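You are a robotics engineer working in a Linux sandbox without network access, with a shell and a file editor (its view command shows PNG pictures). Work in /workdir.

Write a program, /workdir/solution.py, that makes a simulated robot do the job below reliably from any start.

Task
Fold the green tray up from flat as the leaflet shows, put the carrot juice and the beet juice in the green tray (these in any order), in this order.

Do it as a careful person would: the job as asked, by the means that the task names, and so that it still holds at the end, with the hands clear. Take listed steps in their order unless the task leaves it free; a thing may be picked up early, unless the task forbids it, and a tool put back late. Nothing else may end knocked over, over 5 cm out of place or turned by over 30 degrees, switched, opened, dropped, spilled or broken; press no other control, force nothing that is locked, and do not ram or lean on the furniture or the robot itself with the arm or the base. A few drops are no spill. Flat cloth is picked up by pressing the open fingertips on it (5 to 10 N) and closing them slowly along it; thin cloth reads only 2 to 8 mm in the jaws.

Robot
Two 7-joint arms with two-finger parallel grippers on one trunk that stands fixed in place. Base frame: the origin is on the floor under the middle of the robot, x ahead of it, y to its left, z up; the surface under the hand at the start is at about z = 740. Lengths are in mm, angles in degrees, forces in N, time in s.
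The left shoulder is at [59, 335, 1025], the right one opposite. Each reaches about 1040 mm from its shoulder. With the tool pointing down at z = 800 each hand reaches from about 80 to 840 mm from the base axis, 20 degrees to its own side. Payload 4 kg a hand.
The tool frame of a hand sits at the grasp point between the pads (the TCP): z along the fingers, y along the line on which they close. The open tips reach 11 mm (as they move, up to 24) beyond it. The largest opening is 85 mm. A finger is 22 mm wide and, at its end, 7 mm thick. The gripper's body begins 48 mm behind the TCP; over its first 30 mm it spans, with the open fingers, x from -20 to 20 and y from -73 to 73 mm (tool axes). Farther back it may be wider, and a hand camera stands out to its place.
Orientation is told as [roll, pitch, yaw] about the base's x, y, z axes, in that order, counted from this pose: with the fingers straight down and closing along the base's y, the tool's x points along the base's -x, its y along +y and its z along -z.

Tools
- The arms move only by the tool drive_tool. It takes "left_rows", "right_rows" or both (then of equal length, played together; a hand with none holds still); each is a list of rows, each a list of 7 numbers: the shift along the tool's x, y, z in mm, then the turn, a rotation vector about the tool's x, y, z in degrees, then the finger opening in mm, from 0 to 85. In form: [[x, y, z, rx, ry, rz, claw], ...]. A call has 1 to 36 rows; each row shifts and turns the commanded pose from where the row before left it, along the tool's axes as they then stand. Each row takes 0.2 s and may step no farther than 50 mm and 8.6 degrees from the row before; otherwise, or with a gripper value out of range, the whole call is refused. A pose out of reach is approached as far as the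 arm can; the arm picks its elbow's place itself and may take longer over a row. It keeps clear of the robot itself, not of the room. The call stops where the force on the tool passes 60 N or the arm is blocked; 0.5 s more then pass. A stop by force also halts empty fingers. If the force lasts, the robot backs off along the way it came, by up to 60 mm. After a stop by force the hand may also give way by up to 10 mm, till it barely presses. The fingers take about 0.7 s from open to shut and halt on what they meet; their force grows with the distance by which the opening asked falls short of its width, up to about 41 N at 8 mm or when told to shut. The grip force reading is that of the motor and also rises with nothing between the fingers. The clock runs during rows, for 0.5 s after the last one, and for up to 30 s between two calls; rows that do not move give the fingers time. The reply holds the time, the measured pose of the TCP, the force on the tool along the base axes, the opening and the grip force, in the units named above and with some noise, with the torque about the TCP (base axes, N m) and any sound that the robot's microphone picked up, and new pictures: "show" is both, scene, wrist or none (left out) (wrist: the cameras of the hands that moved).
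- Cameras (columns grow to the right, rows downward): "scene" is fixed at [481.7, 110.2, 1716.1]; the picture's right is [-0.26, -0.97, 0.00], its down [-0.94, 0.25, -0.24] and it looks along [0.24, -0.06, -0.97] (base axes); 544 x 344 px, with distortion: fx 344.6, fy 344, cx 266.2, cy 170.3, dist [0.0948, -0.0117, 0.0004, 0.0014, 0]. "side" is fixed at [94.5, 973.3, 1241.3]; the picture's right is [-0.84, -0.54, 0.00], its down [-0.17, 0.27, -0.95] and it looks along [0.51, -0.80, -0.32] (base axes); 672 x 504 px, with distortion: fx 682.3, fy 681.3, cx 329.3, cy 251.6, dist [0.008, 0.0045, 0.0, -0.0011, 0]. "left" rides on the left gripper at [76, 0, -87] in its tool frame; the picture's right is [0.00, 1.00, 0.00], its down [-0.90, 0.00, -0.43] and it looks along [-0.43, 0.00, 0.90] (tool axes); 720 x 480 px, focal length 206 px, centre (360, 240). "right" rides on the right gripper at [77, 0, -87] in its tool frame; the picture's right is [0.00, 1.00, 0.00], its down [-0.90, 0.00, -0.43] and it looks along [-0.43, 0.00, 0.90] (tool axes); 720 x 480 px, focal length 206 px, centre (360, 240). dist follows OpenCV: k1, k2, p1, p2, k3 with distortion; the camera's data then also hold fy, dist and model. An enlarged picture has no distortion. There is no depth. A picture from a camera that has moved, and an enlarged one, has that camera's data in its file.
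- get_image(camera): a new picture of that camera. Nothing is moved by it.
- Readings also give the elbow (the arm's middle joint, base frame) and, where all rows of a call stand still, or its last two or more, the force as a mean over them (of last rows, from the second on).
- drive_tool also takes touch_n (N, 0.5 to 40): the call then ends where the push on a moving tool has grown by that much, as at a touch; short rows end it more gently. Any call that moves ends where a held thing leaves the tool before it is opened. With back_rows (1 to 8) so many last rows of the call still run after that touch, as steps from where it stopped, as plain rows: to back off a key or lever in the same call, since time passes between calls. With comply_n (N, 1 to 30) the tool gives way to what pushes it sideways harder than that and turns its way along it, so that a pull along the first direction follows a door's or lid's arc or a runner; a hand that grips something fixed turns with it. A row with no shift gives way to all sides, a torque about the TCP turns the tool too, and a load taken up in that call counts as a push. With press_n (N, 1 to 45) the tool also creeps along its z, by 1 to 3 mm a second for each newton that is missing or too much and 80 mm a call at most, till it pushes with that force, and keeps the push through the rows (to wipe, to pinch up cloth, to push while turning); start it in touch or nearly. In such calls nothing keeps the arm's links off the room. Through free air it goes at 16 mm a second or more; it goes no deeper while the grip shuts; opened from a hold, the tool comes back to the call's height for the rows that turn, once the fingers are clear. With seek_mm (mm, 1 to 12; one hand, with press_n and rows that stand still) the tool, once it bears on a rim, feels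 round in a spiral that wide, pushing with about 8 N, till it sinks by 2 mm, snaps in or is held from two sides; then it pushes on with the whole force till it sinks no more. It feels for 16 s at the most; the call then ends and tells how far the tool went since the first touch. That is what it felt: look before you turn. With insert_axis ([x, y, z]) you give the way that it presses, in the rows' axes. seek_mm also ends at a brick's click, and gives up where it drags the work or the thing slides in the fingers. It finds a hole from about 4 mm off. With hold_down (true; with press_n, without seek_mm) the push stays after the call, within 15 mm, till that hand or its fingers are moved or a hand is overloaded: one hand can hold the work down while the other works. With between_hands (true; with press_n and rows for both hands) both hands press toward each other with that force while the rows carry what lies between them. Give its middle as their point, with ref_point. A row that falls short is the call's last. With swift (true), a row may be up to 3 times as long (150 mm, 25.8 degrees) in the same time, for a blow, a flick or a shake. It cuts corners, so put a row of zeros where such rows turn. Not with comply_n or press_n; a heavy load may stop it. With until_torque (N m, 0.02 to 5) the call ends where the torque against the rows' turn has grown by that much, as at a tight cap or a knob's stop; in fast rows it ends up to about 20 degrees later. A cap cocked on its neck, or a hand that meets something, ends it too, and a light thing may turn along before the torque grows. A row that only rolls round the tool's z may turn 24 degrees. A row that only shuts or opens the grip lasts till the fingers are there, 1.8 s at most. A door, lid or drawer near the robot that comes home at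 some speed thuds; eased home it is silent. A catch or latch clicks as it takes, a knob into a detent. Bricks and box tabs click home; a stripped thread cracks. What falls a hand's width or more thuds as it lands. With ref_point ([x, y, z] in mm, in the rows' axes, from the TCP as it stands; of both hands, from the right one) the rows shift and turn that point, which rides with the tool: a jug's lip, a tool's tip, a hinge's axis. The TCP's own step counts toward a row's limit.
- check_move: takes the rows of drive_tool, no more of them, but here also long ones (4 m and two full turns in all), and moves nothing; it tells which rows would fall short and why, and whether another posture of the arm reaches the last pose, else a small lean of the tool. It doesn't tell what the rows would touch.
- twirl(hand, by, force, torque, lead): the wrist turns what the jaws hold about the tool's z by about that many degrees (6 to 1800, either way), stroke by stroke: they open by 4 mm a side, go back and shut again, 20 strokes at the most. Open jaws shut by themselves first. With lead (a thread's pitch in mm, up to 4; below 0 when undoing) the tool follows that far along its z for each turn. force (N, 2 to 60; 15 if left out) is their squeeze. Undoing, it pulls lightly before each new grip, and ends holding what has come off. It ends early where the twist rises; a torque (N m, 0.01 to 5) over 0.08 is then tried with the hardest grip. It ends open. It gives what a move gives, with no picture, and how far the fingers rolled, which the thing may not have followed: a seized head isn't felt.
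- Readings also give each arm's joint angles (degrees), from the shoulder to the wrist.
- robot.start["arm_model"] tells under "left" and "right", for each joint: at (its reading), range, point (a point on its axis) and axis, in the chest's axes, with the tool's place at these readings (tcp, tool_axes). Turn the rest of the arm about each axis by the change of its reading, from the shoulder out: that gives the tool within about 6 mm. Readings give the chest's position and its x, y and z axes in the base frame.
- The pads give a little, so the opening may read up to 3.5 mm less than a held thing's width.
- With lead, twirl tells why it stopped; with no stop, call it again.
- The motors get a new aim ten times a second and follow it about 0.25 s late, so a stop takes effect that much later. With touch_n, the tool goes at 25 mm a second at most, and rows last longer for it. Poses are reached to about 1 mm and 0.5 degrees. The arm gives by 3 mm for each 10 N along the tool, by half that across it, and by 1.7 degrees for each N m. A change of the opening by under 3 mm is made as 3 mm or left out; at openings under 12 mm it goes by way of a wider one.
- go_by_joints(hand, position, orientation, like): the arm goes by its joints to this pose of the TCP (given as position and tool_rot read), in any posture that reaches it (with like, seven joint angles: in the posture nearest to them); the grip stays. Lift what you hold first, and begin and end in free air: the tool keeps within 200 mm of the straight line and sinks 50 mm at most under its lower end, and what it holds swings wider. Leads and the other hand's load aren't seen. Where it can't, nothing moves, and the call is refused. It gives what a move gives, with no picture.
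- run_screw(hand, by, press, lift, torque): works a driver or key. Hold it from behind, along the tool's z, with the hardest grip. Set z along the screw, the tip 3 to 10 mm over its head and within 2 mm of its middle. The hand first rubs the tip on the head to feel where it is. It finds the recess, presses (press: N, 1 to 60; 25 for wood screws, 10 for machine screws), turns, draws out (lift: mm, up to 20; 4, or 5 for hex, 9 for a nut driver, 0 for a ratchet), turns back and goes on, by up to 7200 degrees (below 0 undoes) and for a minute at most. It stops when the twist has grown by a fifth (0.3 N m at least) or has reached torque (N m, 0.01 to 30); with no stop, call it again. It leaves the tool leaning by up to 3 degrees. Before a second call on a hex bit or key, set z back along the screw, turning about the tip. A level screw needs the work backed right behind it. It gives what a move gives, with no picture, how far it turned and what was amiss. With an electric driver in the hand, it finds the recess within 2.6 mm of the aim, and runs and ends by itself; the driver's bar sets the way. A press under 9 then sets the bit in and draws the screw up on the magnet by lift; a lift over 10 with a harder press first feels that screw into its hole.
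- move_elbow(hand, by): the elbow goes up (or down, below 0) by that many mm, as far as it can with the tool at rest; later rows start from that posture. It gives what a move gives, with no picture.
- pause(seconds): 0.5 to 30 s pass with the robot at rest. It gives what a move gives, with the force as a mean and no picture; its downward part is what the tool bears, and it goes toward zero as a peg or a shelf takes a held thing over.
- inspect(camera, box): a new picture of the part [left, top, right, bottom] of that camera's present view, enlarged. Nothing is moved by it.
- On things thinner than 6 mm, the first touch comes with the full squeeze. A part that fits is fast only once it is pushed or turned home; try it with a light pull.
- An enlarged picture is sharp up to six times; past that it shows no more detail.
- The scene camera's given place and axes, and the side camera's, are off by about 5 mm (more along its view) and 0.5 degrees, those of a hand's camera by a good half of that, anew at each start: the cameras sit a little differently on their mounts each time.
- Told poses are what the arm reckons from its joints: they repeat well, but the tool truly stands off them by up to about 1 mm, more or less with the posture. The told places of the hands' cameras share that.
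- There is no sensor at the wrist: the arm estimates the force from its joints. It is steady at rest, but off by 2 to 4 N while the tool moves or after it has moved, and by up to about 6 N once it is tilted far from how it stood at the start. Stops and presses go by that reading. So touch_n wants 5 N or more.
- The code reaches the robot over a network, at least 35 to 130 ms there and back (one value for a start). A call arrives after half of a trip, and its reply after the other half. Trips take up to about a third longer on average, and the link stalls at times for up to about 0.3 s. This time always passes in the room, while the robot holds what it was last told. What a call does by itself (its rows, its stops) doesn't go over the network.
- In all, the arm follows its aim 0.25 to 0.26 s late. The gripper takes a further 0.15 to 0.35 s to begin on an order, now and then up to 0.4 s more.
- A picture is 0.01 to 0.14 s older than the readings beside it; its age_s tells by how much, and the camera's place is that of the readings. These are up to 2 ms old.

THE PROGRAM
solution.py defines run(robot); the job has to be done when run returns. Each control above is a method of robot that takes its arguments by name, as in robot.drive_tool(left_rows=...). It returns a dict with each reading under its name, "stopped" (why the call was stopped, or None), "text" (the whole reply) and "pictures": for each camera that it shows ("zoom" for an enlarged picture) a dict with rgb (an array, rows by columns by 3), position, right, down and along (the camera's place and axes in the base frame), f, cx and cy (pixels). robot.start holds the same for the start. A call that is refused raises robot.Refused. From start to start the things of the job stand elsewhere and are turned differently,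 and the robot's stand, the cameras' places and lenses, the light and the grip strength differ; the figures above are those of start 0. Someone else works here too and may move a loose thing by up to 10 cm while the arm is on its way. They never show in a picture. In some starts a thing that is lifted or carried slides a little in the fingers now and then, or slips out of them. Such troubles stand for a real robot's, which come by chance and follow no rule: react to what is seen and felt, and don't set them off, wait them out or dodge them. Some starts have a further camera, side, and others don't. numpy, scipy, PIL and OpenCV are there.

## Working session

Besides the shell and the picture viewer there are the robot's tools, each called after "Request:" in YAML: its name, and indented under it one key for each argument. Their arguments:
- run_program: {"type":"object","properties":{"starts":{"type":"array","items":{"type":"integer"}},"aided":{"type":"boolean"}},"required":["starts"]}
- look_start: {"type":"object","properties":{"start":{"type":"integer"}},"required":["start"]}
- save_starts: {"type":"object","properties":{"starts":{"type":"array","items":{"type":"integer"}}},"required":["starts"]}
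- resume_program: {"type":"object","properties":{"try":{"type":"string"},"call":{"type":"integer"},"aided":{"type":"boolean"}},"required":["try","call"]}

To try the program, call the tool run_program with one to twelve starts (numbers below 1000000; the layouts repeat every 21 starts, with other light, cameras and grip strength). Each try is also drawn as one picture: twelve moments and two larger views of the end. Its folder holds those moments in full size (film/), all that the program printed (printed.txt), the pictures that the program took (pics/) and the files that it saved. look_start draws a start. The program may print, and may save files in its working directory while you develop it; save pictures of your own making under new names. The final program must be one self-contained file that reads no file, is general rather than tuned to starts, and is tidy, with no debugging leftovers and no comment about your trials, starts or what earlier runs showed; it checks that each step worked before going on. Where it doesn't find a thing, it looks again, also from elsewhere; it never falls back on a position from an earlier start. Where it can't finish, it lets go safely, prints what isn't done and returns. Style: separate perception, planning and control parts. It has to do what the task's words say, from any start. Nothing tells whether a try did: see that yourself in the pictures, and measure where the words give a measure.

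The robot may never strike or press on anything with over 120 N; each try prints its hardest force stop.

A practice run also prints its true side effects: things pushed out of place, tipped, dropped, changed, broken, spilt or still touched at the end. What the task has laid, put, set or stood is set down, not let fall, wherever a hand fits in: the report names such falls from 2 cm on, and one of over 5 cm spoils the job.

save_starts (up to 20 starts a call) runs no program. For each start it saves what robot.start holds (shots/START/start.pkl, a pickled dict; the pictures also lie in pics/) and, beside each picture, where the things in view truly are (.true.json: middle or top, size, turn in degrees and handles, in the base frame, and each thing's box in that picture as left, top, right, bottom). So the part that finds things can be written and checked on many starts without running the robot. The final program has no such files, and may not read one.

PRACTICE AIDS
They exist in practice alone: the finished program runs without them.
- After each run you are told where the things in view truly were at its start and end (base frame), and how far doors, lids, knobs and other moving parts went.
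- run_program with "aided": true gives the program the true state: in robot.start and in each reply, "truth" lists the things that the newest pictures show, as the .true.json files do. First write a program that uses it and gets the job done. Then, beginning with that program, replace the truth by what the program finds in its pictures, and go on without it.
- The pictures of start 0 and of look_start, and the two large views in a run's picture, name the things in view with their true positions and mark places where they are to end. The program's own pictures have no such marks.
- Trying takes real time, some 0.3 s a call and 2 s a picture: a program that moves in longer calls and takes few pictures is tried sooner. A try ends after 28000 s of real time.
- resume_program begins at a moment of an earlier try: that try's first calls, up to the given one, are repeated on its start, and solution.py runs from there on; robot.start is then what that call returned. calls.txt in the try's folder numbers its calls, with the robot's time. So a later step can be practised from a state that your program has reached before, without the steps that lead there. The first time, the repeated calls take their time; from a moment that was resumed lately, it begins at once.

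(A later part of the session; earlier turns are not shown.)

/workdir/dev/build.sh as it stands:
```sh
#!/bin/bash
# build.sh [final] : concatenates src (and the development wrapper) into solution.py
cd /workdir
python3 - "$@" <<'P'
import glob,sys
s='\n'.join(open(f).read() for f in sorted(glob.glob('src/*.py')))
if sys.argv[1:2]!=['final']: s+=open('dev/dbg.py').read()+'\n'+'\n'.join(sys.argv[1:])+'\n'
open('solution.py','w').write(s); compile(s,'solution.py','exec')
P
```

```bash
cd /workdir; cat src/20_view.py src/21_tray.py src/22_table.py; cat dev/dbg.py
```

```text
# ======================================================================== perception: pictures

SUBPIXEL = 4        # binary places of the coordinates handed to OpenCV's drawing functions


def fixed_point(pixels):
    return np.round(np.clip(pixels, -9000, 9000) * 2 ** SUBPIXEL).astype(np.int32)


def sample(image, pixels, outside=0.0):
    """Bilinear look-up at an array of pixel positions (rows x columns x 2)."""
    return cv2.remap(image, pixels.astype(np.float32), None, cv2.INTER_LINEAR, borderValue=outside)


class Camera:
    """What has been learnt about one camera: its mounting error and its colour cast."""

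    def __init__(self, name):
        self.name = name
        self.mount = np.zeros(6)    # shift along and turn about the camera's own axes
        self.mount_spread = (3, 3, 6, 0.3, 0.3, 0.3) if name in HANDS else (5, 5, 12, 0.5, 0.5, 0.5)
        self.cast = np.zeros(3)     # added to the logarithms of red, green and blue


class View:
    """One picture with its camera, its colour features and the part that the robot may cover."""

    def __init__(self, camera, picture, reading):
        self.camera, self.picture = camera, picture
        self.told_axes = np.column_stack([picture[k] for k in ("right", "down", "along")])
        rgb = picture["rgb"].astype(np.float32)
        self.shape = rgb.shape[:2]
        self.contrast = rgb[..., 1] - rgb[..., 0]
        self.logs = np.log(cv2.GaussianBlur(rgb, (0, 0), 0.7) + 5)
        self.covered = self.sphere_mask(*robot_spheres(reading))
        self.hidden = self.covered.copy()       # by the robot or by a bottle
        self.classify()

    def classify(self):
        """Rates each pixel from -1 (not the card) to 1 (the card); 0 where it may be hidden."""
        self.red, self.green, self.blue = np.moveaxis(self.logs + self.camera.cast.astype(np.float32), -1, 0)
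        greenness = np.clip((self.green - self.red - 0.11) / 0.14, -1, 1)
        self.woody = (self.red - self.blue > 0.3) & (self.red > np.log(90))
        self.card = np.where(self.hidden & ~self.woody, np.where(greenness > 0.6, greenness, 0), greenness)

    @property
    def position(self):
        return self.picture["position"] + self.told_axes @ self.camera.mount[:3]

    def project(self, points):
        """Pixel positions and depths of points, with the camera's mounting error taken out."""
        axes = self.told_axes @ Rotation.from_rotvec(self.camera.mount[3:], degrees=True).as_matrix()
        local = (points - self.position) @ axes
        depth = np.maximum(local[..., 2], 5.0)
        x, y = local[..., 0] / depth, local[..., 1] / depth
        if self.picture.get("dist") is not None:
            k1, k2, p1, p2, k3 = self.picture["dist"]
            r2 = np.minimum(x * x + y * y, 2.0)
            gain = 1 + r2 * (k1 + r2 * (k2 + r2 * k3))
            x, y = (x * gain + 2 * p1 * x * y + p2 * (r2 + 2 * x * x),
                    y * gain + p1 * (r2 + 2 * y * y) + 2 * p2 * x * y)
        column = self.picture["cx"] + self.picture["f"] * x
        row = self.picture["cy"] + self.picture.get("fy", self.picture["f"]) * y
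        return np.stack([column, row], -1) - 0.5, local[..., 2]

    def pixels(self, points):
        return self.project(points)[0]

    def sphere_mask(self, centres, radii):
        mask = np.zeros(self.shape, np.uint8)
        for centre, radius in zip(centres, radii + 3):
            ray = centre - self.position
            distance = np.linalg.norm(ray)
            if distance < 1.2 * radius:
                continue
            rim = turn(ray, np.arange(0, 360, 24)) @ unit(np.cross(ray, [0.3, 0.5, 0.1]))
            pixels, depth = self.project(centre + rim * radius / np.sqrt(1 - (radius / distance) ** 2))
            if depth.min() > 5:
                cv2.fillConvexPoly(mask, fixed_point(pixels), 1, shift=SUBPIXEL)
        return mask > 0


def pattern_search(score, start, steps, rounds):
    """Climbs a score one coordinate at a time, halving the steps whenever none helps."""
    best, steps = np.array(start, float), np.array(steps, float)
    best_score = score(best)
    for _ in range(rounds):
        for _ in range(12):
            before = best_score
            for change in np.vstack([np.diag(steps), -np.diag(steps)]):
                value = score(best + change)
                if value > best_score:
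                    best, best_score = best + change, value
            if best_score == before:
                break
        steps = steps / 2
    return best, best_score


class Chart:
    """A square grid of cells on the table's plane."""

    LOW, SIZE = np.array([100.0, -700.0]), np.array([1100.0, 1400.0])

    def __init__(self, level, cell):
        self.cell = cell
        self.shape = tuple((self.SIZE / cell).astype(int))
        cells = grid(np.arange(self.shape[0]), np.arange(self.shape[1])).reshape(*self.shape, 2)
        self.points = np.dstack([self.LOW + cells * cell, np.full(self.shape, level)])

    def cells(self, points):
        """Column and row of points."""
        return ((points[..., :2] - self.LOW) / self.cell)[..., ::-1]

    def lay(self, view, image, outside=0.0):
        pixels, depth = view.project(self.points)
        return np.where(depth > 20, sample(image.astype(np.float32), pixels, outside), outside).astype(np.float32)

    def read(self, image, points):
        column, row = np.moveaxis(np.round(self.cells(points)).astype(int), -1, 0)
        return image[np.clip(row, 0, self.shape[0] - 1), np.clip(column, 0, self.shape[1] - 1)]

    def draw(self, polygons):
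        mask = np.zeros(self.shape, np.uint8)
        for polygon in polygons:
            cv2.fillConvexPoly(mask, fixed_point(self.cells(polygon)), 1, shift=SUBPIXEL)
        return mask


def disc(radius):
    return cv2.getStructuringElement(cv2.MORPH_ELLIPSE, (2 * radius + 1, 2 * radius + 1))


# ======================================================================== perception: the tray

PLACE = ("x", "y", "yaw")
CARD_GREEN = (0.40, 0.36)       # log ratios of green to red and to blue in neutral light
EDGE_SAMPLES = {key: along_outline(panel.outline, 5.0) for key, panel in PANELS.items()}


def facing_frames(view, tray):
    """Panel frames moved to the card's face that looks at the camera."""
    eye, frames = view.position, {}
    for key, (axes, shift) in tray.panel_frames().items():
        frames[key] = (axes, shift + CARD / 2 * np.sign((eye - shift) @ axes[:, 2]) * axes[:, 2])
    return frames


def tray_silhouette(view, tray):
    outlines = [PANELS[key].outline @ axes.T + shift for key, (axes, shift) in facing_frames(view, tray).items()]
    pixels = fixed_point(view.pixels(np.vstack(outlines)))
    mask = np.zeros(view.shape, np.uint8)
    for polygon in np.split(pixels, np.cumsum([len(o) for o in outlines])[:-1]):
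        cv2.fillConvexPoly(mask, polygon, 1, shift=SUBPIXEL)
    return mask


def overlap(views, tray):
    """Green pixels less other pixels inside the tray's silhouette."""
    total = 0.0
    for view in views:
        mask = tray_silhouette(view, tray)
        total += cv2.mean(view.card, mask)[0] * cv2.countNonZero(mask)
    return total


def agreement(views, tray):
    """From -1 to 1: how green the silhouette is and how little green lies right round it."""
    inside, around = [], []
    for view in views:
        mask = tray_silhouette(view, tray)
        distance = np.linalg.norm(view.position - tray.origin - WALL * Z)
        slack = int(np.clip(3.5 * view.picture["f"] / distance, 2, 10))
        band = cv2.dilate(mask, disc(slack + 4)) > cv2.dilate(mask, disc(slack))
        inside.append(view.card[(cv2.erode(mask, disc(1)) > 0) & ~view.hidden])
        around.append(view.card[band & ~view.hidden])
    inside, around = np.concatenate(inside), np.concatenate(around)
    return min(inside.mean(), (1 - around.clip(0).mean() * 3)) if min(len(inside), len(around)) > 100 else -1.0


def search_tray(views, tray):
    """Finds the tray, folded as given, anywhere on the table."""
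    chart = Chart(tray.level, 4.0)
    green = sum(chart.lay(view, view.card) for view in views)
    best, half = (-np.inf, None), 58
    middle = chart.points[half, half]
    for yaw in np.arange(tray["yaw"] - 90, tray["yaw"] + 90, 4.0):
        shape = chart.draw(tray.changed({"x": middle[0], "y": middle[1], "yaw": yaw}).outlines())
        shape = shape[:2 * half + 1, :2 * half + 1].astype(np.float32)
        border = cv2.dilate(shape, disc(5)) - shape
        match = cv2.filter2D(green, -1, shape / shape.sum() - border / border.sum(), borderType=cv2.BORDER_CONSTANT)
        _, value, _, (column, row) = cv2.minMaxLoc(match)
        if value > best[0]:
            best = (value, (*chart.points[row, column, :2], yaw))
    return fit_silhouette(views, tray.changed(dict(zip(PLACE, best[1]))), dict.fromkeys(PLACE, 4.0))


def fit_silhouette(views, tray, steps):
    """Adjusts the named values, in steps of the given sizes, till the silhouette fits best."""
    def with_values(values):
        return tray.changed(dict(zip(steps, values)))

    start = [tray[key] for key in steps]
    return with_values(pattern_search(lambda v: overlap(views, with_values(v)), start, list(steps.values()), 3)[0])


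def choose_outcomes(views, tray, outcomes):
    """From each list of possible crease angles takes what fits best; in a tie, what is nearest."""
    for choices in outcomes:
        scores = np.array([overlap(views, tray.changed(choice)) for choice in choices])
        changes = np.array([sum(abs(angle - tray[key]) for key, angle in choice.items()) for choice in choices])
        tray = tray.changed(choices[(scores - changes * np.ptp(scores) / 2000).argmax()])
    return tray


def edge_points(view, tray, nudge=0.0):
    """Pixel positions of the sample points on all panels' edges, moved along the edges by nudge."""
    frames = facing_frames(view, tray)
    return view.pixels(np.vstack([(points + nudge * directions) @ frames[key][0].T + frames[key][1]
                                  for key, (points, directions) in EDGE_SAMPLES.items()]))


def edge_trust(view, tray):
    """A weight for each edge sample: on a panel seen edge-on, the brown cut edge hides where the green ends."""
    frames = tray.panel_frames()
    facing = [np.abs(unit(points @ frames[key][0].T + frames[key][1] - view.position) @ frames[key][0][:, 2])
              for key, (points, _) in EDGE_SAMPLES.items()]
    return 0.3 * np.clip(np.concatenate(facing) / 0.6, 0.2, 1) ** 2


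def find_edges(view, tray, search):
    """Which edge samples lie on the silhouette, their normals, and where the green really ends."""
    pixels = edge_points(view, tray)
    normals = unit(edge_points(view, tray, 1.0) - pixels)[:, ::-1] * [1, -1]
    offsets = np.arange(-search - 2, search + 2.1, 0.5)
    mask = tray_silhouette(view, tray).astype(np.float32)
    ends = sample(mask, pixels[:, None] + np.array([-2.5, 2.5])[:, None] * normals[:, None])
    normals = normals * np.where(ends[:, :1] >= ends[:, 1:], 1, -1)
    lines = pixels[:, None] + offsets[:, None] * normals[:, None]
    free = sample(view.hidden.astype(np.float32), lines, 1.0).max(1) == 0
    card, contrast = sample(view.card, lines), sample(view.contrast, lines)
    drop = card[:, :-8] - card[:, 8:] - 0.02 * np.abs(offsets[4:-4])
    window = drop.argmax(1)[:, None] + np.arange(9)
    profile = np.take_along_axis(contrast, window, 1)
    green, other = profile[:, :2].mean(1), profile[:, -2:].mean(1)
    share = np.clip((profile - other[:, None]) / np.maximum(green - other, 1)[:, None], 0, 1)
    found = offsets[window[:, 0]] + 0.5 * (share.sum(1) - 0.5)
    keep = free & (np.abs(ends[:, 0] - ends[:, 1]) > 0.9) & (drop.max(1) > 1.0) & (green - other > 8)
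    return keep, normals[keep], (pixels + found[:, None] * normals)[keep]


def fit_edges(views, tray, spreads, cameras=()):
    """Least-squares fit of the outline to the green edges.

    spreads names the tray's values to adjust and how far each may be off; the mounts of the
    given cameras are adjusted as well.
    """
    prior = np.array([tray[key] for key in spreads] + [0.0] * 6 * len(cameras))
    spread = np.array(list(spreads.values()) + [s for camera in cameras for s in camera.mount_spread])
    values = np.concatenate([prior[:len(spreads)], *[camera.mount for camera in cameras]])

    def apply(values):
        for camera, mount in zip(cameras, values[len(spreads):].reshape(-1, 6)):
            camera.mount = mount
        return tray.changed(dict(zip(spreads, values)))

    for search in (7, 5, 3, 2):
        edges = [find_edges(view, apply(values), search) for view in views]

        def misses(values):
            state = apply(values)
            return np.concatenate([dot(edge_points(view, state)[keep] - found, normals)
                                   for view, (keep, normals, found) in zip(views, edges)])

        trust = np.concatenate([edge_trust(view, apply(values))[keep] for view, (keep, _, _) in zip(views, edges)])
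        miss = misses(values)
        slopes = np.column_stack([(misses(values + 0.05 * e) - miss) / 0.05 for e in np.eye(len(values))])
        change = np.zeros(len(values))
        for _ in range(4):
            weight = trust / (1 + ((miss + slopes @ change) / (0.3 * search)) ** 2)
            change = -np.linalg.solve(slopes.T @ (slopes * weight[:, None]) + np.diag(spread ** -2),
                                      slopes.T @ (miss * weight) + (values - prior) / spread ** 2)
        values = values + change
    return apply(values)


def refit_tray(views, tray, outcomes=()):
    """Fits place and creases anew; creases named in outcomes may have changed by any amount."""
    tray = fit_silhouette(views, choose_outcomes(views, tray, outcomes), dict.fromkeys(PLACE, 2.0))
    tray = choose_outcomes(views, tray, outcomes)
    settled, loose = tray.settled_creases(), [key for choices in outcomes for key in choices[0]]
    spreads = {key: 8.0 if key in loose else 3.0 for key in CREASES
               if key not in settled and (key in loose or tray[key])}
    return fit_edges(views, tray.changed(settled), dict.fromkeys(PLACE, 5.0) | spreads)


def balance_colours(view, tray):
    """Learns a camera's colour cast from the green of the card."""
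    inside = (cv2.erode(tray_silhouette(view, tray), disc(2)) > 0) & ~view.hidden & (view.card > -0.5)
    if inside.sum() > 300:
        red, green, blue = np.median(view.logs[inside], 0)
        view.camera.cast = np.clip([green - red - CARD_GREEN[0], 0, green - blue - CARD_GREEN[1]], -0.25, 0.25)
        view.classify()


# ======================================================================== perception: the table

class Table:
    """The table's top and what stands on it, from a view of the scene camera and some of the hands."""

    def __init__(self, view, hand_views, tray):
        self.level = tray.level
        self.chart = chart = Chart(tray.level, 3.0)
        self.view = view
        card = cv2.dilate(chart.lay(view, tray_silhouette(view, tray)).astype(np.uint8), disc(3))
        seen = chart.lay(view, view.covered, 1.0) == 0
        wood = self.wood_like(seen & (cv2.dilate(card, disc(10)) > card))
        wood = cv2.morphologyEx(wood.astype(np.uint8), cv2.MORPH_OPEN, disc(3))
        _, labels = cv2.connectedComponents(wood | card)
        wood[labels != chart.read(labels, tray.origin)] = 0
        self.edges = self.near_edges([view, *hand_views], cv2.dilate(wood, disc(4)) > card, tray)
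        far = np.linalg.norm(chart.points - tray.origin, axis=-1) > 260
        self.things = (self.inside(chart.points) > 12) & (wood == 0) & (card == 0) & (seen | far)
        self.leave_out([])

    def wood_like(self, beside):
        """Cells of the colour that prevails beside the tray."""
        view = self.view
        warmth, tint, red = (cv2.GaussianBlur(self.chart.lay(view, image), (0, 0), 1.0) for image in
                             (view.red - view.blue, view.red + view.blue - 2 * view.green, view.logs[..., 0]))
        usual = np.percentile(warmth[beside], 60)
        bright = red > np.median(red[beside]) - 0.1
        slack = np.select([red > np.log(245), bright], [0.22, 0.16], 0.075)     # glare makes wood look paler
        return (warmth > usual - slack) & (warmth < usual + 0.25) & (np.abs(tint - np.median(tint[beside])) < 0.12)

    def colour_steps(self, view, region):
        """The cells of a region at which a view's colour changes abruptly, and the direction of that change."""
        colour = np.dstack([cv2.medianBlur(self.chart.lay(view, image), 5)
                            for image in (view.red, view.green, 2 * (view.red - view.blue))])
        slopes = np.stack(np.gradient(cv2.GaussianBlur(colour, (0, 0), 1.0), axis=(0, 1)), -1)
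        sizes = np.linalg.norm(slopes, axis=-1)
        size = sizes.max(-1)
        seen = cv2.dilate(self.chart.lay(view, view.covered, 1.0), disc(4)) == 0
        steep = region & seen & (size > 0.025) & (size > 0.7 * cv2.dilate(size, disc(2)))
        return self.chart.points[steep], azimuth(slopes[steep][np.arange(steep.sum()), sizes[steep].argmax(-1)])

    def near_edges(self, views, region, tray):
        """Outward normal and offset of the two edges that meet in the corner nearest the robot.

        They are the straight colour steps that all views agree on; what lies on the floor shifts from view to view.
        """
        points, directions = map(np.concatenate, zip(*[self.colour_steps(view, region) for view in views]))

        def edge(direction):
            offsets = points[np.abs(sin(directions - direction)) < 0.2] @ heading(direction)
            bins = (tray.outlines()[0] @ heading(direction)).max() + np.arange(0, 600)
            support = (1 - np.abs(offsets - bins[:, None]) / 5).clip(0).sum(1)
            return support.max(), heading(direction), bins[support.argmax()]

        front = max(np.arange(150, 240, 0.5), key=lambda a: edge(a)[0] + edge(a - 90)[0])
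        return [edge(front)[1:], edge(front - 90)[1:]]

    def leave_out(self, bottles):
        """Works out the distance to the things without these bottles, which are tracked by themselves."""
        mask = np.zeros(self.view.shape, np.uint8)
        for bottle in bottles:
            part, drawing = draw_bottle(self.view, bottle)
            mask[part] |= drawing
        self.things &= cv2.dilate(self.chart.lay(self.view, mask > 0), disc(5)) == 0
        things = cv2.morphologyEx(self.things.astype(np.uint8), cv2.MORPH_OPEN, disc(2))
        outside, inside = (cv2.distanceTransform(m, cv2.DIST_L2, 5) for m in (1 - things, things))
        self.distances = (outside - inside) * self.chart.cell

    def inside(self, points):
        """How far points lie within the table's near edges."""
        return np.minimum(*[offset - points @ normal for normal, offset in self.edges])

    def distance(self, points):
        """Distance to the things, taken to be 80 mm high at their rims and to rise steeply to 280 mm."""
        aside, height = self.chart.read(self.distances, points), points[..., 2] - self.level
        return np.maximum(np.maximum(aside, height - 280), (height - 80 + 2 * aside) / np.sqrt(5))


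# ======================================================================== development wrapper (not part of the final file)
import pickle, time, traceback
np.set_printoptions(precision=1, suppress=True, linewidth=200)
class Spy:
    def __init__(s, robot):
        s._r=robot; s.start=robot.start; s.Refused=robot.Refused; s.n=0; s.truth={}; s.last=robot.start; s.pics=[]; s.note(robot.start)
    flip=None
    def note(s,r):
        for t in r.get('truth') or []:
            if t['name']=='green tray' and s.flip is None: s.flip=t['yaw']%360<180
        for t in r.get('truth') or []:
            n=t['name']
            if s.flip: n=' '.join({'left':'right','right':'left','front':'back','back':'front'}.get(w,w) for w in n.split())
            s.truth[n]=t
    def __getattr__(s, name):
        f=getattr(s._r,name)
        def g(**k):
            try: r=f(**k)
            except s.Refused as e: LOG('REFUSED',name,str(e)[:200]); raise
            s.n+=1; s.last=r if 'clock' in r else s.last
            s.note(r)
            for l in r['text'].split('\n'):
                if 'out of reach' in l or any(w in l.lower() for w in('click','sound','thud','crack','heard','microphone')): LOG('  TEXT',l[:170])
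            if r['stopped'] and 'as much as was asked' not in r['stopped']: LOG('  STOP',r['stopped'][:90])
            return r
        return g
SPY=None
LOGF=None
def LOG(*a): _print(f'[{SPY.n}|{SPY.last.get("clock",0):.0f}]',*a,file=LOGF,flush=True)
import builtins; _print=builtins.print
def print(*a,**k): LOG('PRINT',*a); _print(*a,**k)
NAMES={('wall',-1):'front wall',('wall',1):'back wall'}
for su,e in((-1,'left'),(1,'right')):
    NAMES.update({('ear',su,-1):e+' front ear',('ear',su,1):e+' back ear',('outer',su):e+' outer wall',('top',su):e+' wall top',('inner',su):e+' inner wall'})
short=lambda n:''.join(w[0] for w in n.split()).upper()
SHOWN={}
def state(eyes):
    T=SPY.truth; t=eyes.tray; out=f'{t.place}'
    g=T.get('green tray')
    if g: out+=f' err{t.place-[*g["centre"][:2],(g["yaw"]+180)%180-180]}'
    for k,n in NAMES.items():
        tr=T.get('green tray '+n,{}).get('now'); cur=(t[k],tr or 0)
        if max(abs(a-b) for a,b in zip(cur,SHOWN.get(k,(0,0))))>3.5:
            SHOWN[k]=cur; out+=f' {short(n)}={t[k]:.0f}'+(f'/{tr:.0f}' if tr is not None else '')
    return out
def wrap(cls,name,before=None,after=None):
    f=getattr(cls,name)
    def g(self,*a,**k):
        if before: before(self,*a,**k)
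        r=f(self,*a,**k)
        if after: after(self,r,*a,**k)
        return r
    setattr(cls,name,g)
DATA=[]
def keep(kind,eyes,views,**k):
    if SAVE:
        pickle.dump(dict(kind=kind,level=eyes.tray.level,tray=eyes.tray.values,bottles={j:tuple(b) for j,b in eyes.bottles.items()},truth=dict(SPY.truth),
            views=[(v.camera.name,v.camera.mount,v.camera.cast,{**v.picture,'rgb':cv2.imencode('.png',v.picture['rgb'])[1]},v.reading) for v in views],**k),open(f'look_{SPY.n:03d}_{kind}.pkl','wb'))
SAVE=True
wrap(View,'__init__',after=lambda s,r,c,p,reading:setattr(s,'reading',{k:v for k,v in reading.items() if k.startswith(HANDS)}))
wrap(Eyes,'calibrate',before=lambda s,v,l:keep('cal',s,v),after=lambda s,r,v,l:LOG('calibrate',r,f'level {s.tray.level:.1f}',[round(agreement([x],s.tray),2) for x in v],state(s)))
wrap(Eyes,'track_tray',before=lambda s,v,o=():keep('tray',s,v,outcomes=o),after=lambda s,r,v,o=():(o or not r or agreement(v,s.tray)<.85 or VERBOSE) and LOG(' tray',f'{agreement(v,s.tray):.2f}',state(s)))
VERBOSE=False
wrap(Eyes,'map_table',after=lambda s,r,v:(pickle.dump((s.table.things,s.table.edges),open('table.pkl','wb')),LOG('edges',[(round(float(azimuth(n))),round(float(o))) for n,o in s.table.edges])))
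SEENB={}
def bots(s,r,v,but=None):
    for j in JUICES:
        b=s.bottles.get(j); t=SPY.truth.get(j+' juice')
        if b is None: LOG(' bottle',j,'unknown'); continue
        e=b.middle[:2]-t['centre'][:2] if t else np.zeros(2)
        if j not in SEENB or np.linalg.norm(SEENB[j]-b.middle)>8 or np.linalg.norm(e)>8:
            SEENB[j]=b.middle; LOG(' bottle',j,j in r,b.middle,'' if b.upright else 'LYING',f'like {likeness([BottleView(x,j) for x in v],b):.2f}',*([e,t['tilt']] if t else []))
wrap(Eyes,'track_bottles',before=lambda s,v,but=None:JOB.steps or keep('bottle',s,v),after=bots)
wrap(Job,'slide',before=lambda s,p,g:LOG('slide',s.eyes.tray.place,'->',p,g.hand),after=lambda s,r,p,g:LOG(' slid',state(s.eyes)))
FORCES=[]; NOW=''
def wb(s,step,st,a):
    global NOW; NOW=step.name; FORCES.clear(); LOG(step.name,st.hand[0],st.axes[:2,0].round().astype(int),f'try {a}' if a else '',f'm{choose_stance(step,s.site())[1]:.0f}')
wrap(Job,'work',before=wb,after=lambda s,r,step,st,a:FORCE and LOG('  F',' '.join(FORCES)))
FORCE=False
wrap(Arms,'follow',after=lambda s,r,h,p,pace=45,*a,**k:pace<20 and FORCES.append(f'{np.hypot(*s.reading[h+"_force"][:2]):.0f},{s.reading[h+"_force"][2]:.0f}'))
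wrap(Job,'pick_up',before=lambda s,j,g:LOG('pick',j,g),after=lambda s,r,j,g:LOG(' grip',s.arms.pose(g.hand).opening,s.arms.reading[g.hand+'_grasp_force']))
wrap(Job,'move_bottle',after=lambda s,r,j,g:LOG(' placed',s.eyes.tray.local(s.eyes.bottles[j].foot)))
def inhand(s,r,j,g):
    v=s.eyes.view(g.hand); keep('held',s.eyes,[v,s.eyes.close_up()],juice=j,grasp=tuple(g)); t=SPY.truth.get(j+' juice'); p=s.arms.pose(g.hand)
    if t: LOG(' held',np.array(t['centre'])-(p.point-(GRIP_HEIGHT-66)*Z),t['tilt'],p.opening)
wrap(Job,'bring_over_tray',after=inhand)
wrap(Arms,'feel',after=lambda s,r,h,p,f:JOB.steps or LOG(' feel',r,f'{s.pose(h).point[2]-p.point[2]-8:.1f}',s.reading[h+'_force']))
def jinit(s,r,robot):
    global JOB; JOB=s
wrap(Job,'__init__',after=jinit)
RESUME=None; EDIT=None
_survey=Job.survey
def survey(s):
    if not RESUME: return _survey(s)
    d=pickle.load(open('/workdir/runs/'+RESUME[0],'rb')); e=s.eyes
    import glob
    for f in sorted(glob.glob('/workdir/runs/'+RESUME[0].split('/')[0]+'/look_*_tray.pkl'))[:7]+['/workdir/runs/'+RESUME[0]]:
        for name,mount,cast,pic,reading in pickle.load(open(f,'rb'))['views']: e.cameras[name].mount=mount; e.cameras[name].cast=cast
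    e.tray=Tray(d['level'],d['tray']); s.arms.level=d['level']; e.bottles={j:Bottle(*b) for j,b in d['bottles'].items()}
    v=e.view('scene'); e.table=Table(v,[],e.tray); e.table.things&=e.table.chart.lay(v,v.covered)==0; e.table.leave_out(e.bottles.values())
    tf='/workdir/runs/'+RESUME[0].split('/')[0]+'/table.pkl'
    import os
    if os.path.exists(tf): e.table.things,e.table.edges=pickle.load(open(tf,'rb')); e.table.leave_out([])
    pickle.dump((e.table.things,e.table.edges),open('table.pkl','wb'))
    s.steps=s.steps[RESUME[1]:]; s.settled=True
    if s.steps:
        for h in HANDS:
            if s.arms.upward_force(h)>10:
                g=next(s.steps[0].stances()).holder
                if g.hand==h and s.arms.pose(h).gap(e.tray.to_base(g.pose))[1]<5: s.holder=g; s.arms.aim[h]=s.arms.pressing[h]=s.arms.aim[h].shifted(-s.arms.upward_force(h)/3*Z).opened(g.pose.opening)
    s.look([h for h in HANDS if s.arms.pose(h).point[0]>430],d.get('outcomes',()))
    if EDIT: EDIT(s)
Job.survey=survey
TRACE=()
def trace(s,r,h,p,pace=45,*a,**k):
    if pace<30 and JOB.steps and any(w in NOW for w in TRACE):
        t=SPY.truth; t0=dict(SHOWN2); out=''
        for k_,n in NAMES.items():
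            v=t.get('green tray '+n,{}).get('now')
            if v is not None and abs(v-SHOWN2.get(n,0))>1: SHOWN2[n]=v; out+=f' {short(n)}={v:.0f}'
        q=s.pose(h); LOG('   ',JOB.eyes.tray.local(q.point+q.axes[:,2]*finger_reach(q.opening)).round().astype(int),f'op{q.opening:.0f} g{s.reading[h+"_grasp_force"]:.0f} F',(JOB.eyes.tray.axes.T@s.reading[h+'_force']).round().astype(int),*([s.reading[other_hand(h)+'_force']] if BOTH else []),out)
SHOWN2={}; BOTH=False
def peek(s,r,h,p,pace=45,*a,**k):
    if pace<30 and JOB.steps and any(w in NOW for w in TRACE): SPY.get_image(camera=h)
wrap(Arms,'follow',after=peek); wrap(Arms,'follow',after=trace)
FINE=0; STOP_AFTER=None
_follow=Arms.follow
def fine(s,h,p,pace=45.,swing=8.,laden=False,**k):
    if FINE and pace<20 and JOB.steps and any(w in NOW for w in TRACE):
        st=in_steps(s.aim[h],p,pace,swing)
        for i in range(0,len(st),FINE): _follow(s,h,st[i:i+FINE],pace,swing,laden,**k)
    else: _follow(s,h,p,pace,swing,laden,**k)
Arms.follow=fine
NWORK=[0]
def wa(s,r,step,st,a):
    NWORK[0]+=1
    if STOP_AFTER and NWORK[0]>=STOP_AFTER: raise SystemExit
wrap(Job,'work',after=wa)
_run=run
def run(robot):
    global SPY,LOGF
    SPY=Spy(robot); t=time.time(); LOGF=open('log.txt','w')
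    try: _run(SPY)
    except SystemExit: pass
    except Exception: print(traceback.format_exc())
    if 'truth' in robot.start:
        SPY.get_image(camera='scene'); SHOWN.clear()
    LOG('end',state(JOB.eyes),f'real {time.time()-t:.0f}s cpu {time.process_time():.0f}s')
```

```bash
cd /workdir; dev/build.sh final; wc solution.py; awk 'length>120' solution.py | head; python3 -m pyflakes solution.py 2>&1 | head; grep -n "open(\|pickle" solution.py
```

```text
 1917 10226 88521 solution.py
python3.13: No module named pyflakes
```

Request:
run_program:
  starts: [100,101,102,103,104,105,106,107,108,109,110,111]

```text
start 100: the program ran to its end; ended at 642 s after 354 calls; force stops 0; side effects: none; picture: runs/047_start100/film.png
truly, at the start (base frame, mm): green tray middle [547.0, -14.0, 741.0], turned 106.0 degrees; carrot juice middle [699.0, 90.0, 806.0], turned -64.0 degrees; green tray inside top [543.0, -15.0, 742.0], turned 106.0 degrees; beet juice middle [761.0, -5.0, 806.0], turned 104.0 degrees; green tray left back ear middle [500.0, -144.0, 741.0], turned to 0.0 degrees (shut 90.0, open 0.0); green tray left wall top middle [587.0, -154.0, 741.0], turned to -0.0 degrees (shut 90.0, open 0.0); green tray left inner wall middle [594.0, -180.0, 741.0], turned to -0.0 degrees (shut 90.0, open 0.0); green tray left outer wall middle [579.0, -126.0, 741.0], turned to 0.0 degrees (shut 90.0, open 0.0); green tray back wall middle [468.0, -36.0, 741.0], turned to -0.0 degrees (shut 90.0, open 0.0); green tray right inner wall middle [500.0, 153.0, 741.0], turned to -0.0 degrees (shut 90.0, open 0.0); green tray left front ear middle [655.0, -101.0, 741.0], turned to -0.0 degrees (shut 90.0, open 0.0); green tray right wall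 top middle [508.0, 126.0, 741.0], turned to -0.0 degrees (shut 90.0, open 0.0); green tray right outer wall middle [516.0, 99.0, 741.0], turned to 0.0 degrees (shut 90.0, open 0.0); green tray right front ear middle [594.0, 117.0, 741.0], turned to -0.0 degrees (shut 90.0, open 0.0); green tray right back ear middle [439.0, 73.0, 741.0], turned to -0.0 degrees (shut 90.0, open 0.0); juicing bowl middle [721.0, -240.0, 776.0], turned 45.0 degrees
truly, at the end (base frame, mm): green tray middle [530.0, -26.0, 741.0], turned 101.0 degrees; carrot juice middle [521.0, 20.0, 808.0], turned -64.0 degrees; green tray inside top [526.0, -27.0, 742.0], turned 101.0 degrees; beet juice middle [539.0, -73.0, 808.0], turned 108.0 degrees; green tray left wall top middle [548.0, -113.0, 793.0], turned to 88.4 degrees (shut 90.0, open 0.0); green tray left back ear middle [517.0, -119.0, 766.0], turned to 89.5 degrees (shut 90.0, open 0.0); green tray left outer wall middle [548.0, -115.0, 767.0], turned to 89.5 degrees (shut 90.0, open 0.0); green tray left inner wall middle [547.0, -110.0, 768.0], turned to 90.8 degrees (shut 90.0, open 0.0); green tray right wall top middle [513.0, 61.0, 793.0], turned to 88.4 degrees (shut 90.0, open 0.0); green tray left front ear middle [579.0, -107.0, 766.0], turned to 89.5 degrees (shut 90.0, open 0.0); green tray right outer wall middle [512.0, 63.0, 767.0], turned to 89.5 degrees (shut 90.0, open 0.0); green tray right back ear middle [482.0, 55.0, 766.0], turned to 89.5 degrees (shut 90.0, open 0.0); green tray right inner wall middle [513.0, 58.0, 768.0], turned to 90.8 degrees (shut 90.0, open 0.0); green tray right front ear middle [544.0, 67.0, 766.0], turned to 89.5 degrees (shut 90.0, open 0.0); green tray back wall middle [475.0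, -37.0, 767.0], turned to 89.4 degrees (shut 90.0, open 0.0); juicing bowl middle [721.0, -240.0, 776.0], turned 45.0 degrees
truly, parts that move: green tray left back ear turns from 90 (shut) to 0 (open) degrees: 0 at the start, -77.2 to 172 on the way, 89.5 at the end; green tray left wall top turns from 90 (shut) to 0 (open) degrees: -0 at the start, -0 to 103 on the way, 88.4 at the end; green tray left inner wall turns from 90 (shut) to 0 (open) degrees: -0 at the start, -0 to 108 on the way, 90.8 at the end; green tray left outer wall turns from 90 (shut) to 0 (open) degrees: 0 at the start, 0 to 90.1 on the way, 89.5 at the end; green tray back wall turns from 90 (shut) to 0 (open) degrees: -0 at the start, -0 to 165.3 on the way, 89.4 at the end; green tray right inner wall turns from 90 (shut) to 0 (open) degrees: -0 at the start, -0 to 105.7 on the way, 90.8 at the end; green tray left front ear turns from 90 (shut) to 0 (open) degrees: -0 at the start, -74.9 to 172 on the way, 89.5 at the end; green tray right wall top turns from 90 (shut) to 0 (open) degrees: -0 at the start, -0 to 104.2 on the way, 88.4 at the end
The tray is folded and holds both juices.

start 101: the program ran to its end; ended at 659 s after 390 calls; force stops 0; side effects: none; picture: runs/047_start101/film.png
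truly, at the start (base frame, mm): green tray middle [592.0, -10.0, 741.0], turned -93.0 degrees; carrot juice middle [741.0, 69.0, 806.0], turned 62.0 degrees; green tray inside top [596.0, -10.0, 742.0], turned -93.0 degrees; beet juice middle [837.0, -1.0, 806.0], turned -142.0 degrees; green tray right inner wall middle [582.0, -183.0, 741.0], turned to -0.0 degrees (shut 90.0, open 0.0); green tray right front ear middle [505.0, -118.0, 741.0], turned to -0.0 degrees (shut 90.0, open 0.0); green tray right wall top middle [584.0, -155.0, 741.0], turned to -0.0 degrees (shut 90.0, open 0.0); green tray right outer wall middle [585.0, -127.0, 741.0], turned to 0.0 degrees (shut 90.0, open 0.0); green tray left front ear middle [518.0, 107.0, 741.0], turned to -0.0 degrees (shut 90.0, open 0.0); green tray left inner wall middle [601.0, 163.0, 741.0], turned to -0.0 degrees (shut 90.0, open 0.0); green tray right back ear middle [666.0, -127.0, 741.0], turned to -0.0 degrees (shut 90.0, open 0.0); green tray left wall top middle [600.0, 135.0, 741.0], turned to -0.0 degrees (shut 90.0, open 0.0); green tray left outer wall middle [598.0, 107.0, 741.0], turned to 0.0 degrees (shut 90.0, open 0.0); green tray front wall middle [510.0, -5.0, 741.0], turned to -0.0 degrees (shut 90.0, open 0.0); green tray left back ear middle [678.0, 98.0, 741.0], turned to 0.0 degrees (shut 90.0, open 0.0); green tray back wall middle [674.0, -14.0, 741.0], turned to -0.0 degrees (shut 90.0, open 0.0)
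truly, at the end (base frame, mm): green tray middle [567.0, -54.0, 741.0], turned -82.0 degrees; carrot juice middle [560.0, -9.0, 808.0], turned 58.0 degrees; green tray inside top [571.0, -53.0, 742.0], turned -82.0 degrees; beet juice middle [571.0, -96.0, 808.0], turned -142.0 degrees; green tray right wall top middle [579.0, -142.0, 793.0], turned to 88.9 degrees (shut 90.0, open 0.0); green tray right front ear middle [548.0, -146.0, 766.0], turned to 89.5 degrees (shut 90.0, open 0.0); green tray right outer wall middle [579.0, -144.0, 767.0], turned to 89.5 degrees (shut 90.0, open 0.0); green tray right inner wall middle [579.0, -139.0, 767.0], turned to 90.3 degrees (shut 90.0, open 0.0); green tray right back ear middle [611.0, -137.0, 766.0], turned to 89.5 degrees (shut 90.0, open 0.0); green tray front wall middle [512.0, -61.0, 767.0], turned to 89.4 degrees (shut 90.0, open 0.0); green tray left wall top middle [555.0, 34.0, 793.0], turned to 88.8 degrees (shut 90.0, open 0.0); green tray left front ear middle [524.0, 30.0, 766.0], turned to 89.5 degrees (shut 90.0, open 0.0); green tray left outer wall middle [555.0, 37.0, 767.0], turned to 89.5 degrees (shut 90.0, open 0.0); green tray left inner wall middle [556.0, 31.0, 767.0], turned to 90.4 degrees (shut 90.0, open 0.0); green tray left back ear middle [587.0, 38.0, 766.0], turned to 89.5 degrees (shut 90.0, open 0.0); green tray back wall middle [623.0, -46.0, 767.0], turned to 89.4 degrees (shut 90.0, open 0.0)
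truly, parts that move: green tray right inner wall turns from 90 (shut) to 0 (open) degrees: -0 at the start, -0 to 105.6 on the way, 90.3 at the end; green tray right front ear turns from 90 (shut) to 0 (open) degrees: -0 at the start, -76.5 to 172 on the way, 89.5 at the end; green tray right wall top turns from 90 (shut) to 0 (open) degrees: -0 at the start, -0 to 103.6 on the way, 88.9 at the end; green tray right outer wall turns from 90 (shut) to 0 (open) degrees: 0 at the start, 0 to 90.5 on the way, 89.5 at the end; green tray left front ear turns from 90 (shut) to 0 (open) degrees: -0 at the start, -76.5 to 160.5 on the way, 89.5 at the end; green tray left inner wall turns from 90 (shut) to 0 (open) degrees: -0 at the start, -0 to 103.4 on the way, 90.4 at the end; green tray right back ear turns from 90 (shut) to 0 (open) degrees: -0 at the start, -74.9 to 172 on the way, 89.5 at the end; green tray left wall top turns from 90 (shut) to 0 (open) degrees: -0 at the start, -0 to 103.3 on the way, 88.8 at the end
Could not put the juice in the tray yet: stopped in row 6 (left hand): the held thing left the tool; the commanded pose is now the measured one.
Could not put the juice in the tray yet: stopped in row 6 (left hand): the held thing left the tool; the commanded pose is now the measured one.
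The tray is folded and holds both juices.

start 102: the program ran to its end; ended at 673 s after 373 calls; force stops 0; side effects: none; picture: runs/047_start102/film.png
truly, at the start (base frame, mm): green tray middle [672.0, 78.0, 741.0], turned -97.0 degrees; carrot juice middle [849.0, 94.0, 806.0], turned -85.0 degrees; green tray inside top [675.0, 77.0, 742.0], turned -97.0 degrees; beet juice middle [840.0, -119.0, 806.0], turned -163.0 degrees; green tray left front ear middle [605.0, 200.0, 741.0], turned to -0.0 degrees (shut 90.0, open 0.0); green tray front wall middle [590.0, 88.0, 741.0], turned to -0.0 degrees (shut 90.0, open 0.0); green tray left wall top middle [689.0, 222.0, 741.0], turned to -0.0 degrees (shut 90.0, open 0.0); green tray left outer wall middle [686.0, 194.0, 741.0], turned to 0.0 degrees (shut 90.0, open 0.0); green tray left inner wall middle [692.0, 250.0, 741.0], turned to -0.0 degrees (shut 90.0, open 0.0); green tray right front ear middle [578.0, -24.0, 741.0], turned to -0.0 degrees (shut 90.0, open 0.0); green tray left back ear middle [765.0, 180.0, 741.0], turned to 0.0 degrees (shut 90.0, open 0.0); juicing bowl middle [640.0, -279.0, 776.0], turned 0.0 degrees; green tray right inner wall middle [651.0, -94.0, 741.0], turned to -0.0 degrees (shut 90.0, open 0.0); green tray right wall top middle [654.0, -66.0, 741.0], turned to -0.0 degrees (shut 90.0, open 0.0); green tray right outer wall middle [657.0, -38.0, 741.0], turned to 0.0 degrees (shut 90.0, open 0.0); green tray back wall middle [753.0, 68.0, 741.0], turned to -0.0 degrees (shut 90.0, open 0.0)
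truly, at the end (base frame, mm): green tray middle [568.0, 102.0, 741.0], turned -95.0 degrees; carrot juice middle [572.0, 147.0, 808.0], turned -85.0 degrees; green tray inside top [572.0, 102.0, 742.0], turned -95.0 degrees; beet juice middle [565.0, 58.0, 808.0], turned -163.0 degrees; green tray left wall top middle [575.0, 191.0, 793.0], turned to 87.8 degrees (shut 90.0, open 0.0); wiper cage middle [575.0, -413.0, 765.0], turned -90.0 degrees; green tray left front ear middle [544.0, 193.0, 765.0], turned to 89.5 degrees (shut 90.0, open 0.0); green tray left outer wall middle [576.0, 193.0, 767.0], turned to 89.5 degrees (shut 90.0, open 0.0); green tray left inner wall middle [575.0, 188.0, 768.0], turned to 91.7 degrees (shut 90.0, open 0.0); green tray left back ear middle [607.0, 188.0, 766.0], turned to 89.5 degrees (shut 90.0, open 0.0); green tray front wall middle [513.0, 107.0, 767.0], turned to 90.6 degrees (shut 90.0, open 0.0); juicing bowl middle [640.0, -279.0, 776.0], turned 0.0 degrees; cone strainer middle [706.0, -412.0, 768.0], turned -90.0 degrees; green tray back wall middle [624.0, 98.0, 767.0], turned to 89.4 degrees (shut 90.0, open 0.0); green tray right wall top middle [561.0, 14.0, 793.0], turned to 88.4 degrees (shut 90.0, open 0.0); green tray right front ear middle [530.0, 17.0, 765.0], turned to 89.5 degrees (shut 90.0, open 0.0)
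truly, parts that move: green tray left front ear turns from 90 (shut) to 0 (open) degrees: -0 at the start, -76.1 to 159.7 on the way, 89.5 at the end; green tray front wall turns from 90 (shut) to 0 (open) degrees: -0 at the start, -0 to 164.8 on the way, 90.6 at the end; green tray left wall top turns from 90 (shut) to 0 (open) degrees: -0 at the start, -0 to 102.9 on the way, 87.8 at the end; green tray left outer wall turns from 90 (shut) to 0 (open) degrees: 0 at the start, 0 to 90.5 on the way, 89.5 at the end; green tray left inner wall turns from 90 (shut) to 0 (open) degrees: -0 at the start, -0 to 93.7 on the way, 91.7 at the end; green tray right front ear turns from 90 (shut) to 0 (open) degrees: -0 at the start, -76.1 to 172 on the way, 89.5 at the end; green tray left back ear turns from 90 (shut) to 0 (open) degrees: 0 at the start, -74.9 to 161.1 on the way, 89.5 at the end; green tray right inner wall turns from 90 (shut) to 0 (open) degrees: -0 at the start, -0 to 105.4 on the way, 90.8 at the end
The tray is folded and holds both juices.

start 103: the program ran to its end; ended at 702 s after 396 calls; force stops 0; side effects: none; picture: runs/047_start103/film.png
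truly, at the start (base frame, mm): green tray middle [642.0, -21.0, 741.0], turned 90.0 degrees; carrot juice middle [868.0, 172.0, 806.0], turned 3.0 degrees; green tray inside top [638.0, -21.0, 742.0], turned 90.0 degrees; beet juice middle [873.0, -134.0, 806.0], turned -173.0 degrees; green tray right back ear middle [562.0, 92.0, 741.0], turned to -0.0 degrees (shut 90.0, open 0.0); green tray right inner wall middle [642.0, 152.0, 741.0], turned to -0.0 degrees (shut 90.0, open 0.0); green tray right wall top middle [642.0, 124.0, 741.0], turned to -0.0 degrees (shut 90.0, open 0.0); green tray right outer wall middle [642.0, 96.0, 741.0], turned to 0.0 degrees (shut 90.0, open 0.0); green tray left back ear middle [561.0, -134.0, 741.0], turned to 0.0 degrees (shut 90.0, open 0.0); green tray left inner wall middle [641.0, -194.0, 741.0], turned to -0.0 degrees (shut 90.0, open 0.0); green tray left wall top middle [641.0, -167.0, 741.0], turned to -0.0 degrees (shut 90.0, open 0.0); green tray left outer wall middle [641.0, -138.0, 741.0], turned to 0.0 degrees (shut 90.0, open 0.0); wiper cage middle [625.0, -413.0, 765.0], turned -90.0 degrees; juicing bowl middle [690.0, -279.0, 776.0], turned 0.0 degrees; green tray back wall middle [560.0, -21.0, 741.0], turned to -0.0 degrees (shut 90.0, open 0.0); green tray right front ear middle [723.0, 91.0, 741.0], turned to -0.0 degrees (shut 90.0, open 0.0)
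truly, at the end (base frame, mm): green tray middle [603.0, -8.0, 741.0], turned 82.0 degrees; carrot juice middle [610.0, 35.0, 808.0], turned 3.0 degrees; green tray inside top [599.0, -8.0, 742.0], turned 82.0 degrees; beet juice middle [596.0, -55.0, 808.0], turned -153.0 degrees; wiper cage middle [625.0, -413.0, 765.0], turned -90.0 degrees; green tray left wall top middle [590.0, -96.0, 793.0], turned to 88.0 degrees (shut 90.0, open 0.0); green tray left back ear middle [559.0, -92.0, 766.0], turned to 89.5 degrees (shut 90.0, open 0.0); green tray left outer wall middle [590.0, -98.0, 767.0], turned to 89.5 degrees (shut 90.0, open 0.0); green tray left inner wall middle [591.0, -93.0, 768.0], turned to 91.2 degrees (shut 90.0, open 0.0); juicing bowl middle [690.0, -279.0, 776.0], turned 0.0 degrees; green tray right back ear middle [583.0, 84.0, 766.0], turned to 89.5 degrees (shut 90.0, open 0.0); green tray right wall top middle [615.0, 80.0, 793.0], turned to 89.0 degrees (shut 90.0, open 0.0); green tray left front ear middle [622.0, -100.0, 766.0], turned to 89.5 degrees (shut 90.0, open 0.0); green tray right outer wall middle [615.0, 82.0, 767.0], turned to 89.5 degrees (shut 90.0, open 0.0); green tray right inner wall middle [615.0, 77.0, 767.0], turned to 90.2 degrees (shut 90.0, open 0.0); green tray right front ear middle [646.0, 75.0, 766.0], turned to 89.5 degrees (shut 90.0, open 0.0)
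truly, parts that move: green tray right back ear turns from 90 (shut) to 0 (open) degrees: -0 at the start, -75.6 to 159.4 on the way, 89.5 at the end; green tray right inner wall turns from 90 (shut) to 0 (open) degrees: -0 at the start, -0 to 106.2 on the way, 90.2 at the end; green tray right wall top turns from 90 (shut) to 0 (open) degrees: -0 at the start, -0 to 101.8 on the way, 89 at the end; green tray right outer wall turns from 90 (shut) to 0 (open) degrees: 0 at the start, 0 to 90.4 on the way, 89.5 at the end; green tray left back ear turns from 90 (shut) to 0 (open) degrees: 0 at the start, -75.6 to 170.6 on the way, 89.5 at the end; green tray left inner wall turns from 90 (shut) to 0 (open) degrees: -0 at the start, -0 to 106.5 on the way, 91.2 at the end; green tray left wall top turns from 90 (shut) to 0 (open) degrees: -0 at the start, -0 to 102.4 on the way, 88 at the end; green tray left outer wall turns from 90 (shut) to 0 (open) degrees: 0 at the start, 0 to 90.4 on the way, 89.5 at the end
Could not put the juice in the tray yet: stopped in row 5 (right hand): the held thing left the tool; the commanded pose is now the measured one.
The tray is folded and holds both juices.

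start 104: the program ran to its end; ended at 652 s after 352 calls; force stops 0; side effects: none; picture: runs/047_start104/film.png
truly, at the start (base frame, mm): green tray middle [643.0, 119.0, 741.0], turned 98.0 degrees; carrot juice middle [831.0, 219.0, 806.0], turned 90.0 degrees; green tray inside top [639.0, 118.0, 742.0], turned 98.0 degrees; beet juice middle [800.0, 10.0, 806.0], turned -12.0 degrees; green tray right inner wall middle [620.0, 291.0, 741.0], turned to -0.0 degrees (shut 90.0, open 0.0); green tray right back ear middle [548.0, 220.0, 741.0], turned to -0.0 degrees (shut 90.0, open 0.0); green tray right wall top middle [623.0, 263.0, 741.0], turned to -0.0 degrees (shut 90.0, open 0.0); green tray right outer wall middle [627.0, 235.0, 741.0], turned to 0.0 degrees (shut 90.0, open 0.0); green tray right front ear middle [707.0, 242.0, 741.0], turned to -0.0 degrees (shut 90.0, open 0.0); green tray back wall middle [561.0, 108.0, 741.0], turned to -0.0 degrees (shut 90.0, open 0.0); green tray left back ear middle [578.0, -4.0, 741.0], turned to 0.0 degrees (shut 90.0, open 0.0); juicing bowl middle [640.0, -229.0, 776.0], turned 0.0 degrees; green tray left inner wall middle [666.0, -53.0, 741.0], turned to -0.0 degrees (shut 90.0, open 0.0); green tray left wall top middle [662.0, -25.0, 741.0], turned to -0.0 degrees (shut 90.0, open 0.0); wiper cage middle [575.0, -363.0, 765.0], turned -90.0 degrees; green tray left outer wall middle [658.0, 3.0, 741.0], turned to 0.0 degrees (shut 90.0, open 0.0)
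truly, at the end (base frame, mm): green tray middle [558.0, 121.0, 741.0], turned 85.0 degrees; carrot juice middle [561.0, 164.0, 808.0], turned 89.0 degrees; green tray inside top [554.0, 121.0, 742.0], turned 85.0 degrees; beet juice middle [556.0, 73.0, 808.0], turned -12.0 degrees; green tray right wall top middle [565.0, 209.0, 793.0], turned to 88.4 degrees (shut 90.0, open 0.0); wiper cage middle [575.0, -363.0, 765.0], turned -90.0 degrees; green tray right back ear middle [534.0, 212.0, 766.0], turned to 89.5 degrees (shut 90.0, open 0.0); green tray right outer wall middle [566.0, 211.0, 767.0], turned to 89.5 degrees (shut 90.0, open 0.0); green tray right inner wall middle [565.0, 206.0, 768.0], turned to 90.8 degrees (shut 90.0, open 0.0); green tray back wall middle [502.0, 125.0, 767.0], turned to 89.4 degrees (shut 90.0, open 0.0); green tray right front ear middle [597.0, 206.0, 766.0], turned to 89.5 degrees (shut 90.0, open 0.0); juicing bowl middle [640.0, -229.0, 776.0], turned 0.0 degrees; green tray front wall middle [614.0, 116.0, 767.0], turned to 89.4 degrees (shut 90.0, open 0.0); cone strainer middle [706.0, -362.0, 768.0], turned -90.0 degrees; green tray left wall top middle [551.0, 32.0, 793.0], turned to 88.6 degrees (shut 90.0, open 0.0); green tray left back ear middle [519.0, 35.0, 766.0], turned to 89.5 degrees (shut 90.0, open 0.0)
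truly, parts that move: green tray right inner wall turns from 90 (shut) to 0 (open) degrees: -0 at the start, -0 to 106.1 on the way, 90.8 at the end; green tray right back ear turns from 90 (shut) to 0 (open) degrees: -0 at the start, -74.9 to 161.2 on the way, 89.5 at the end; green tray right wall top turns from 90 (shut) to 0 (open) degrees: -0 at the start, -0 to 103.3 on the way, 88.4 at the end; green tray right outer wall turns from 90 (shut) to 0 (open) degrees: 0 at the start, 0 to 90.4 on the way, 89.5 at the end; green tray right front ear turns from 90 (shut) to 0 (open) degrees: -0 at the start, -75.1 to 162.8 on the way, 89.5 at the end; green tray back wall turns from 90 (shut) to 0 (open) degrees: -0 at the start, -0 to 164.3 on the way, 89.4 at the end; green tray left back ear turns from 90 (shut) to 0 (open) degrees: 0 at the start, -74.9 to 171.2 on the way, 89.5 at the end; green tray left inner wall turns from 90 (shut) to 0 (open) degrees: -0 at the start, -0 to 108.2 on the way, 90.6 at the end
The tray is folded and holds both juices.

start 105: the program ran to its end; ended at 723 s after 405 calls; force stops 2, the hardest at 60 N; side effects: none; picture: runs/047_start105/film.png
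truly, at the start (base frame, mm): green tray middle [631.0, 41.0, 741.0], turned -64.0 degrees; carrot juice middle [831.0, 12.0, 806.0], turned -10.0 degrees; green tray inside top [635.0, 43.0, 742.0], turned -64.0 degrees; beet juice middle [784.0, -115.0, 807.0], turned -164.0 degrees; green tray left inner wall middle [556.0, 197.0, 741.0], turned to -0.0 degrees (shut 90.0, open 0.0); green tray left wall top middle [568.0, 172.0, 741.0], turned to -0.0 degrees (shut 90.0, open 0.0); green tray left outer wall middle [580.0, 147.0, 741.0], turned to 0.0 degrees (shut 90.0, open 0.0); green tray left front ear middle [510.0, 108.0, 741.0], turned to -0.0 degrees (shut 90.0, open 0.0); juicing bowl middle [640.0, -229.0, 776.0], turned 0.0 degrees; green tray left back ear middle [654.0, 178.0, 741.0], turned to 0.0 degrees (shut 90.0, open 0.0); wiper cage middle [575.0, -363.0, 765.0], turned -90.0 degrees; green tray right front ear middle [608.0, -95.0, 741.0], turned to -0.0 degrees (shut 90.0, open 0.0); green tray front wall middle [557.0, 6.0, 741.0], turned to -0.0 degrees (shut 90.0, open 0.0); green tray right inner wall middle [706.0, -115.0, 741.0], turned to -0.0 degrees (shut 90.0, open 0.0); green tray right wall top middle [694.0, -90.0, 741.0], turned to -0.0 degrees (shut 90.0, open 0.0); green tray right outer wall middle [682.0, -64.0, 741.0], turned to 0.0 degrees (shut 90.0, open 0.0)
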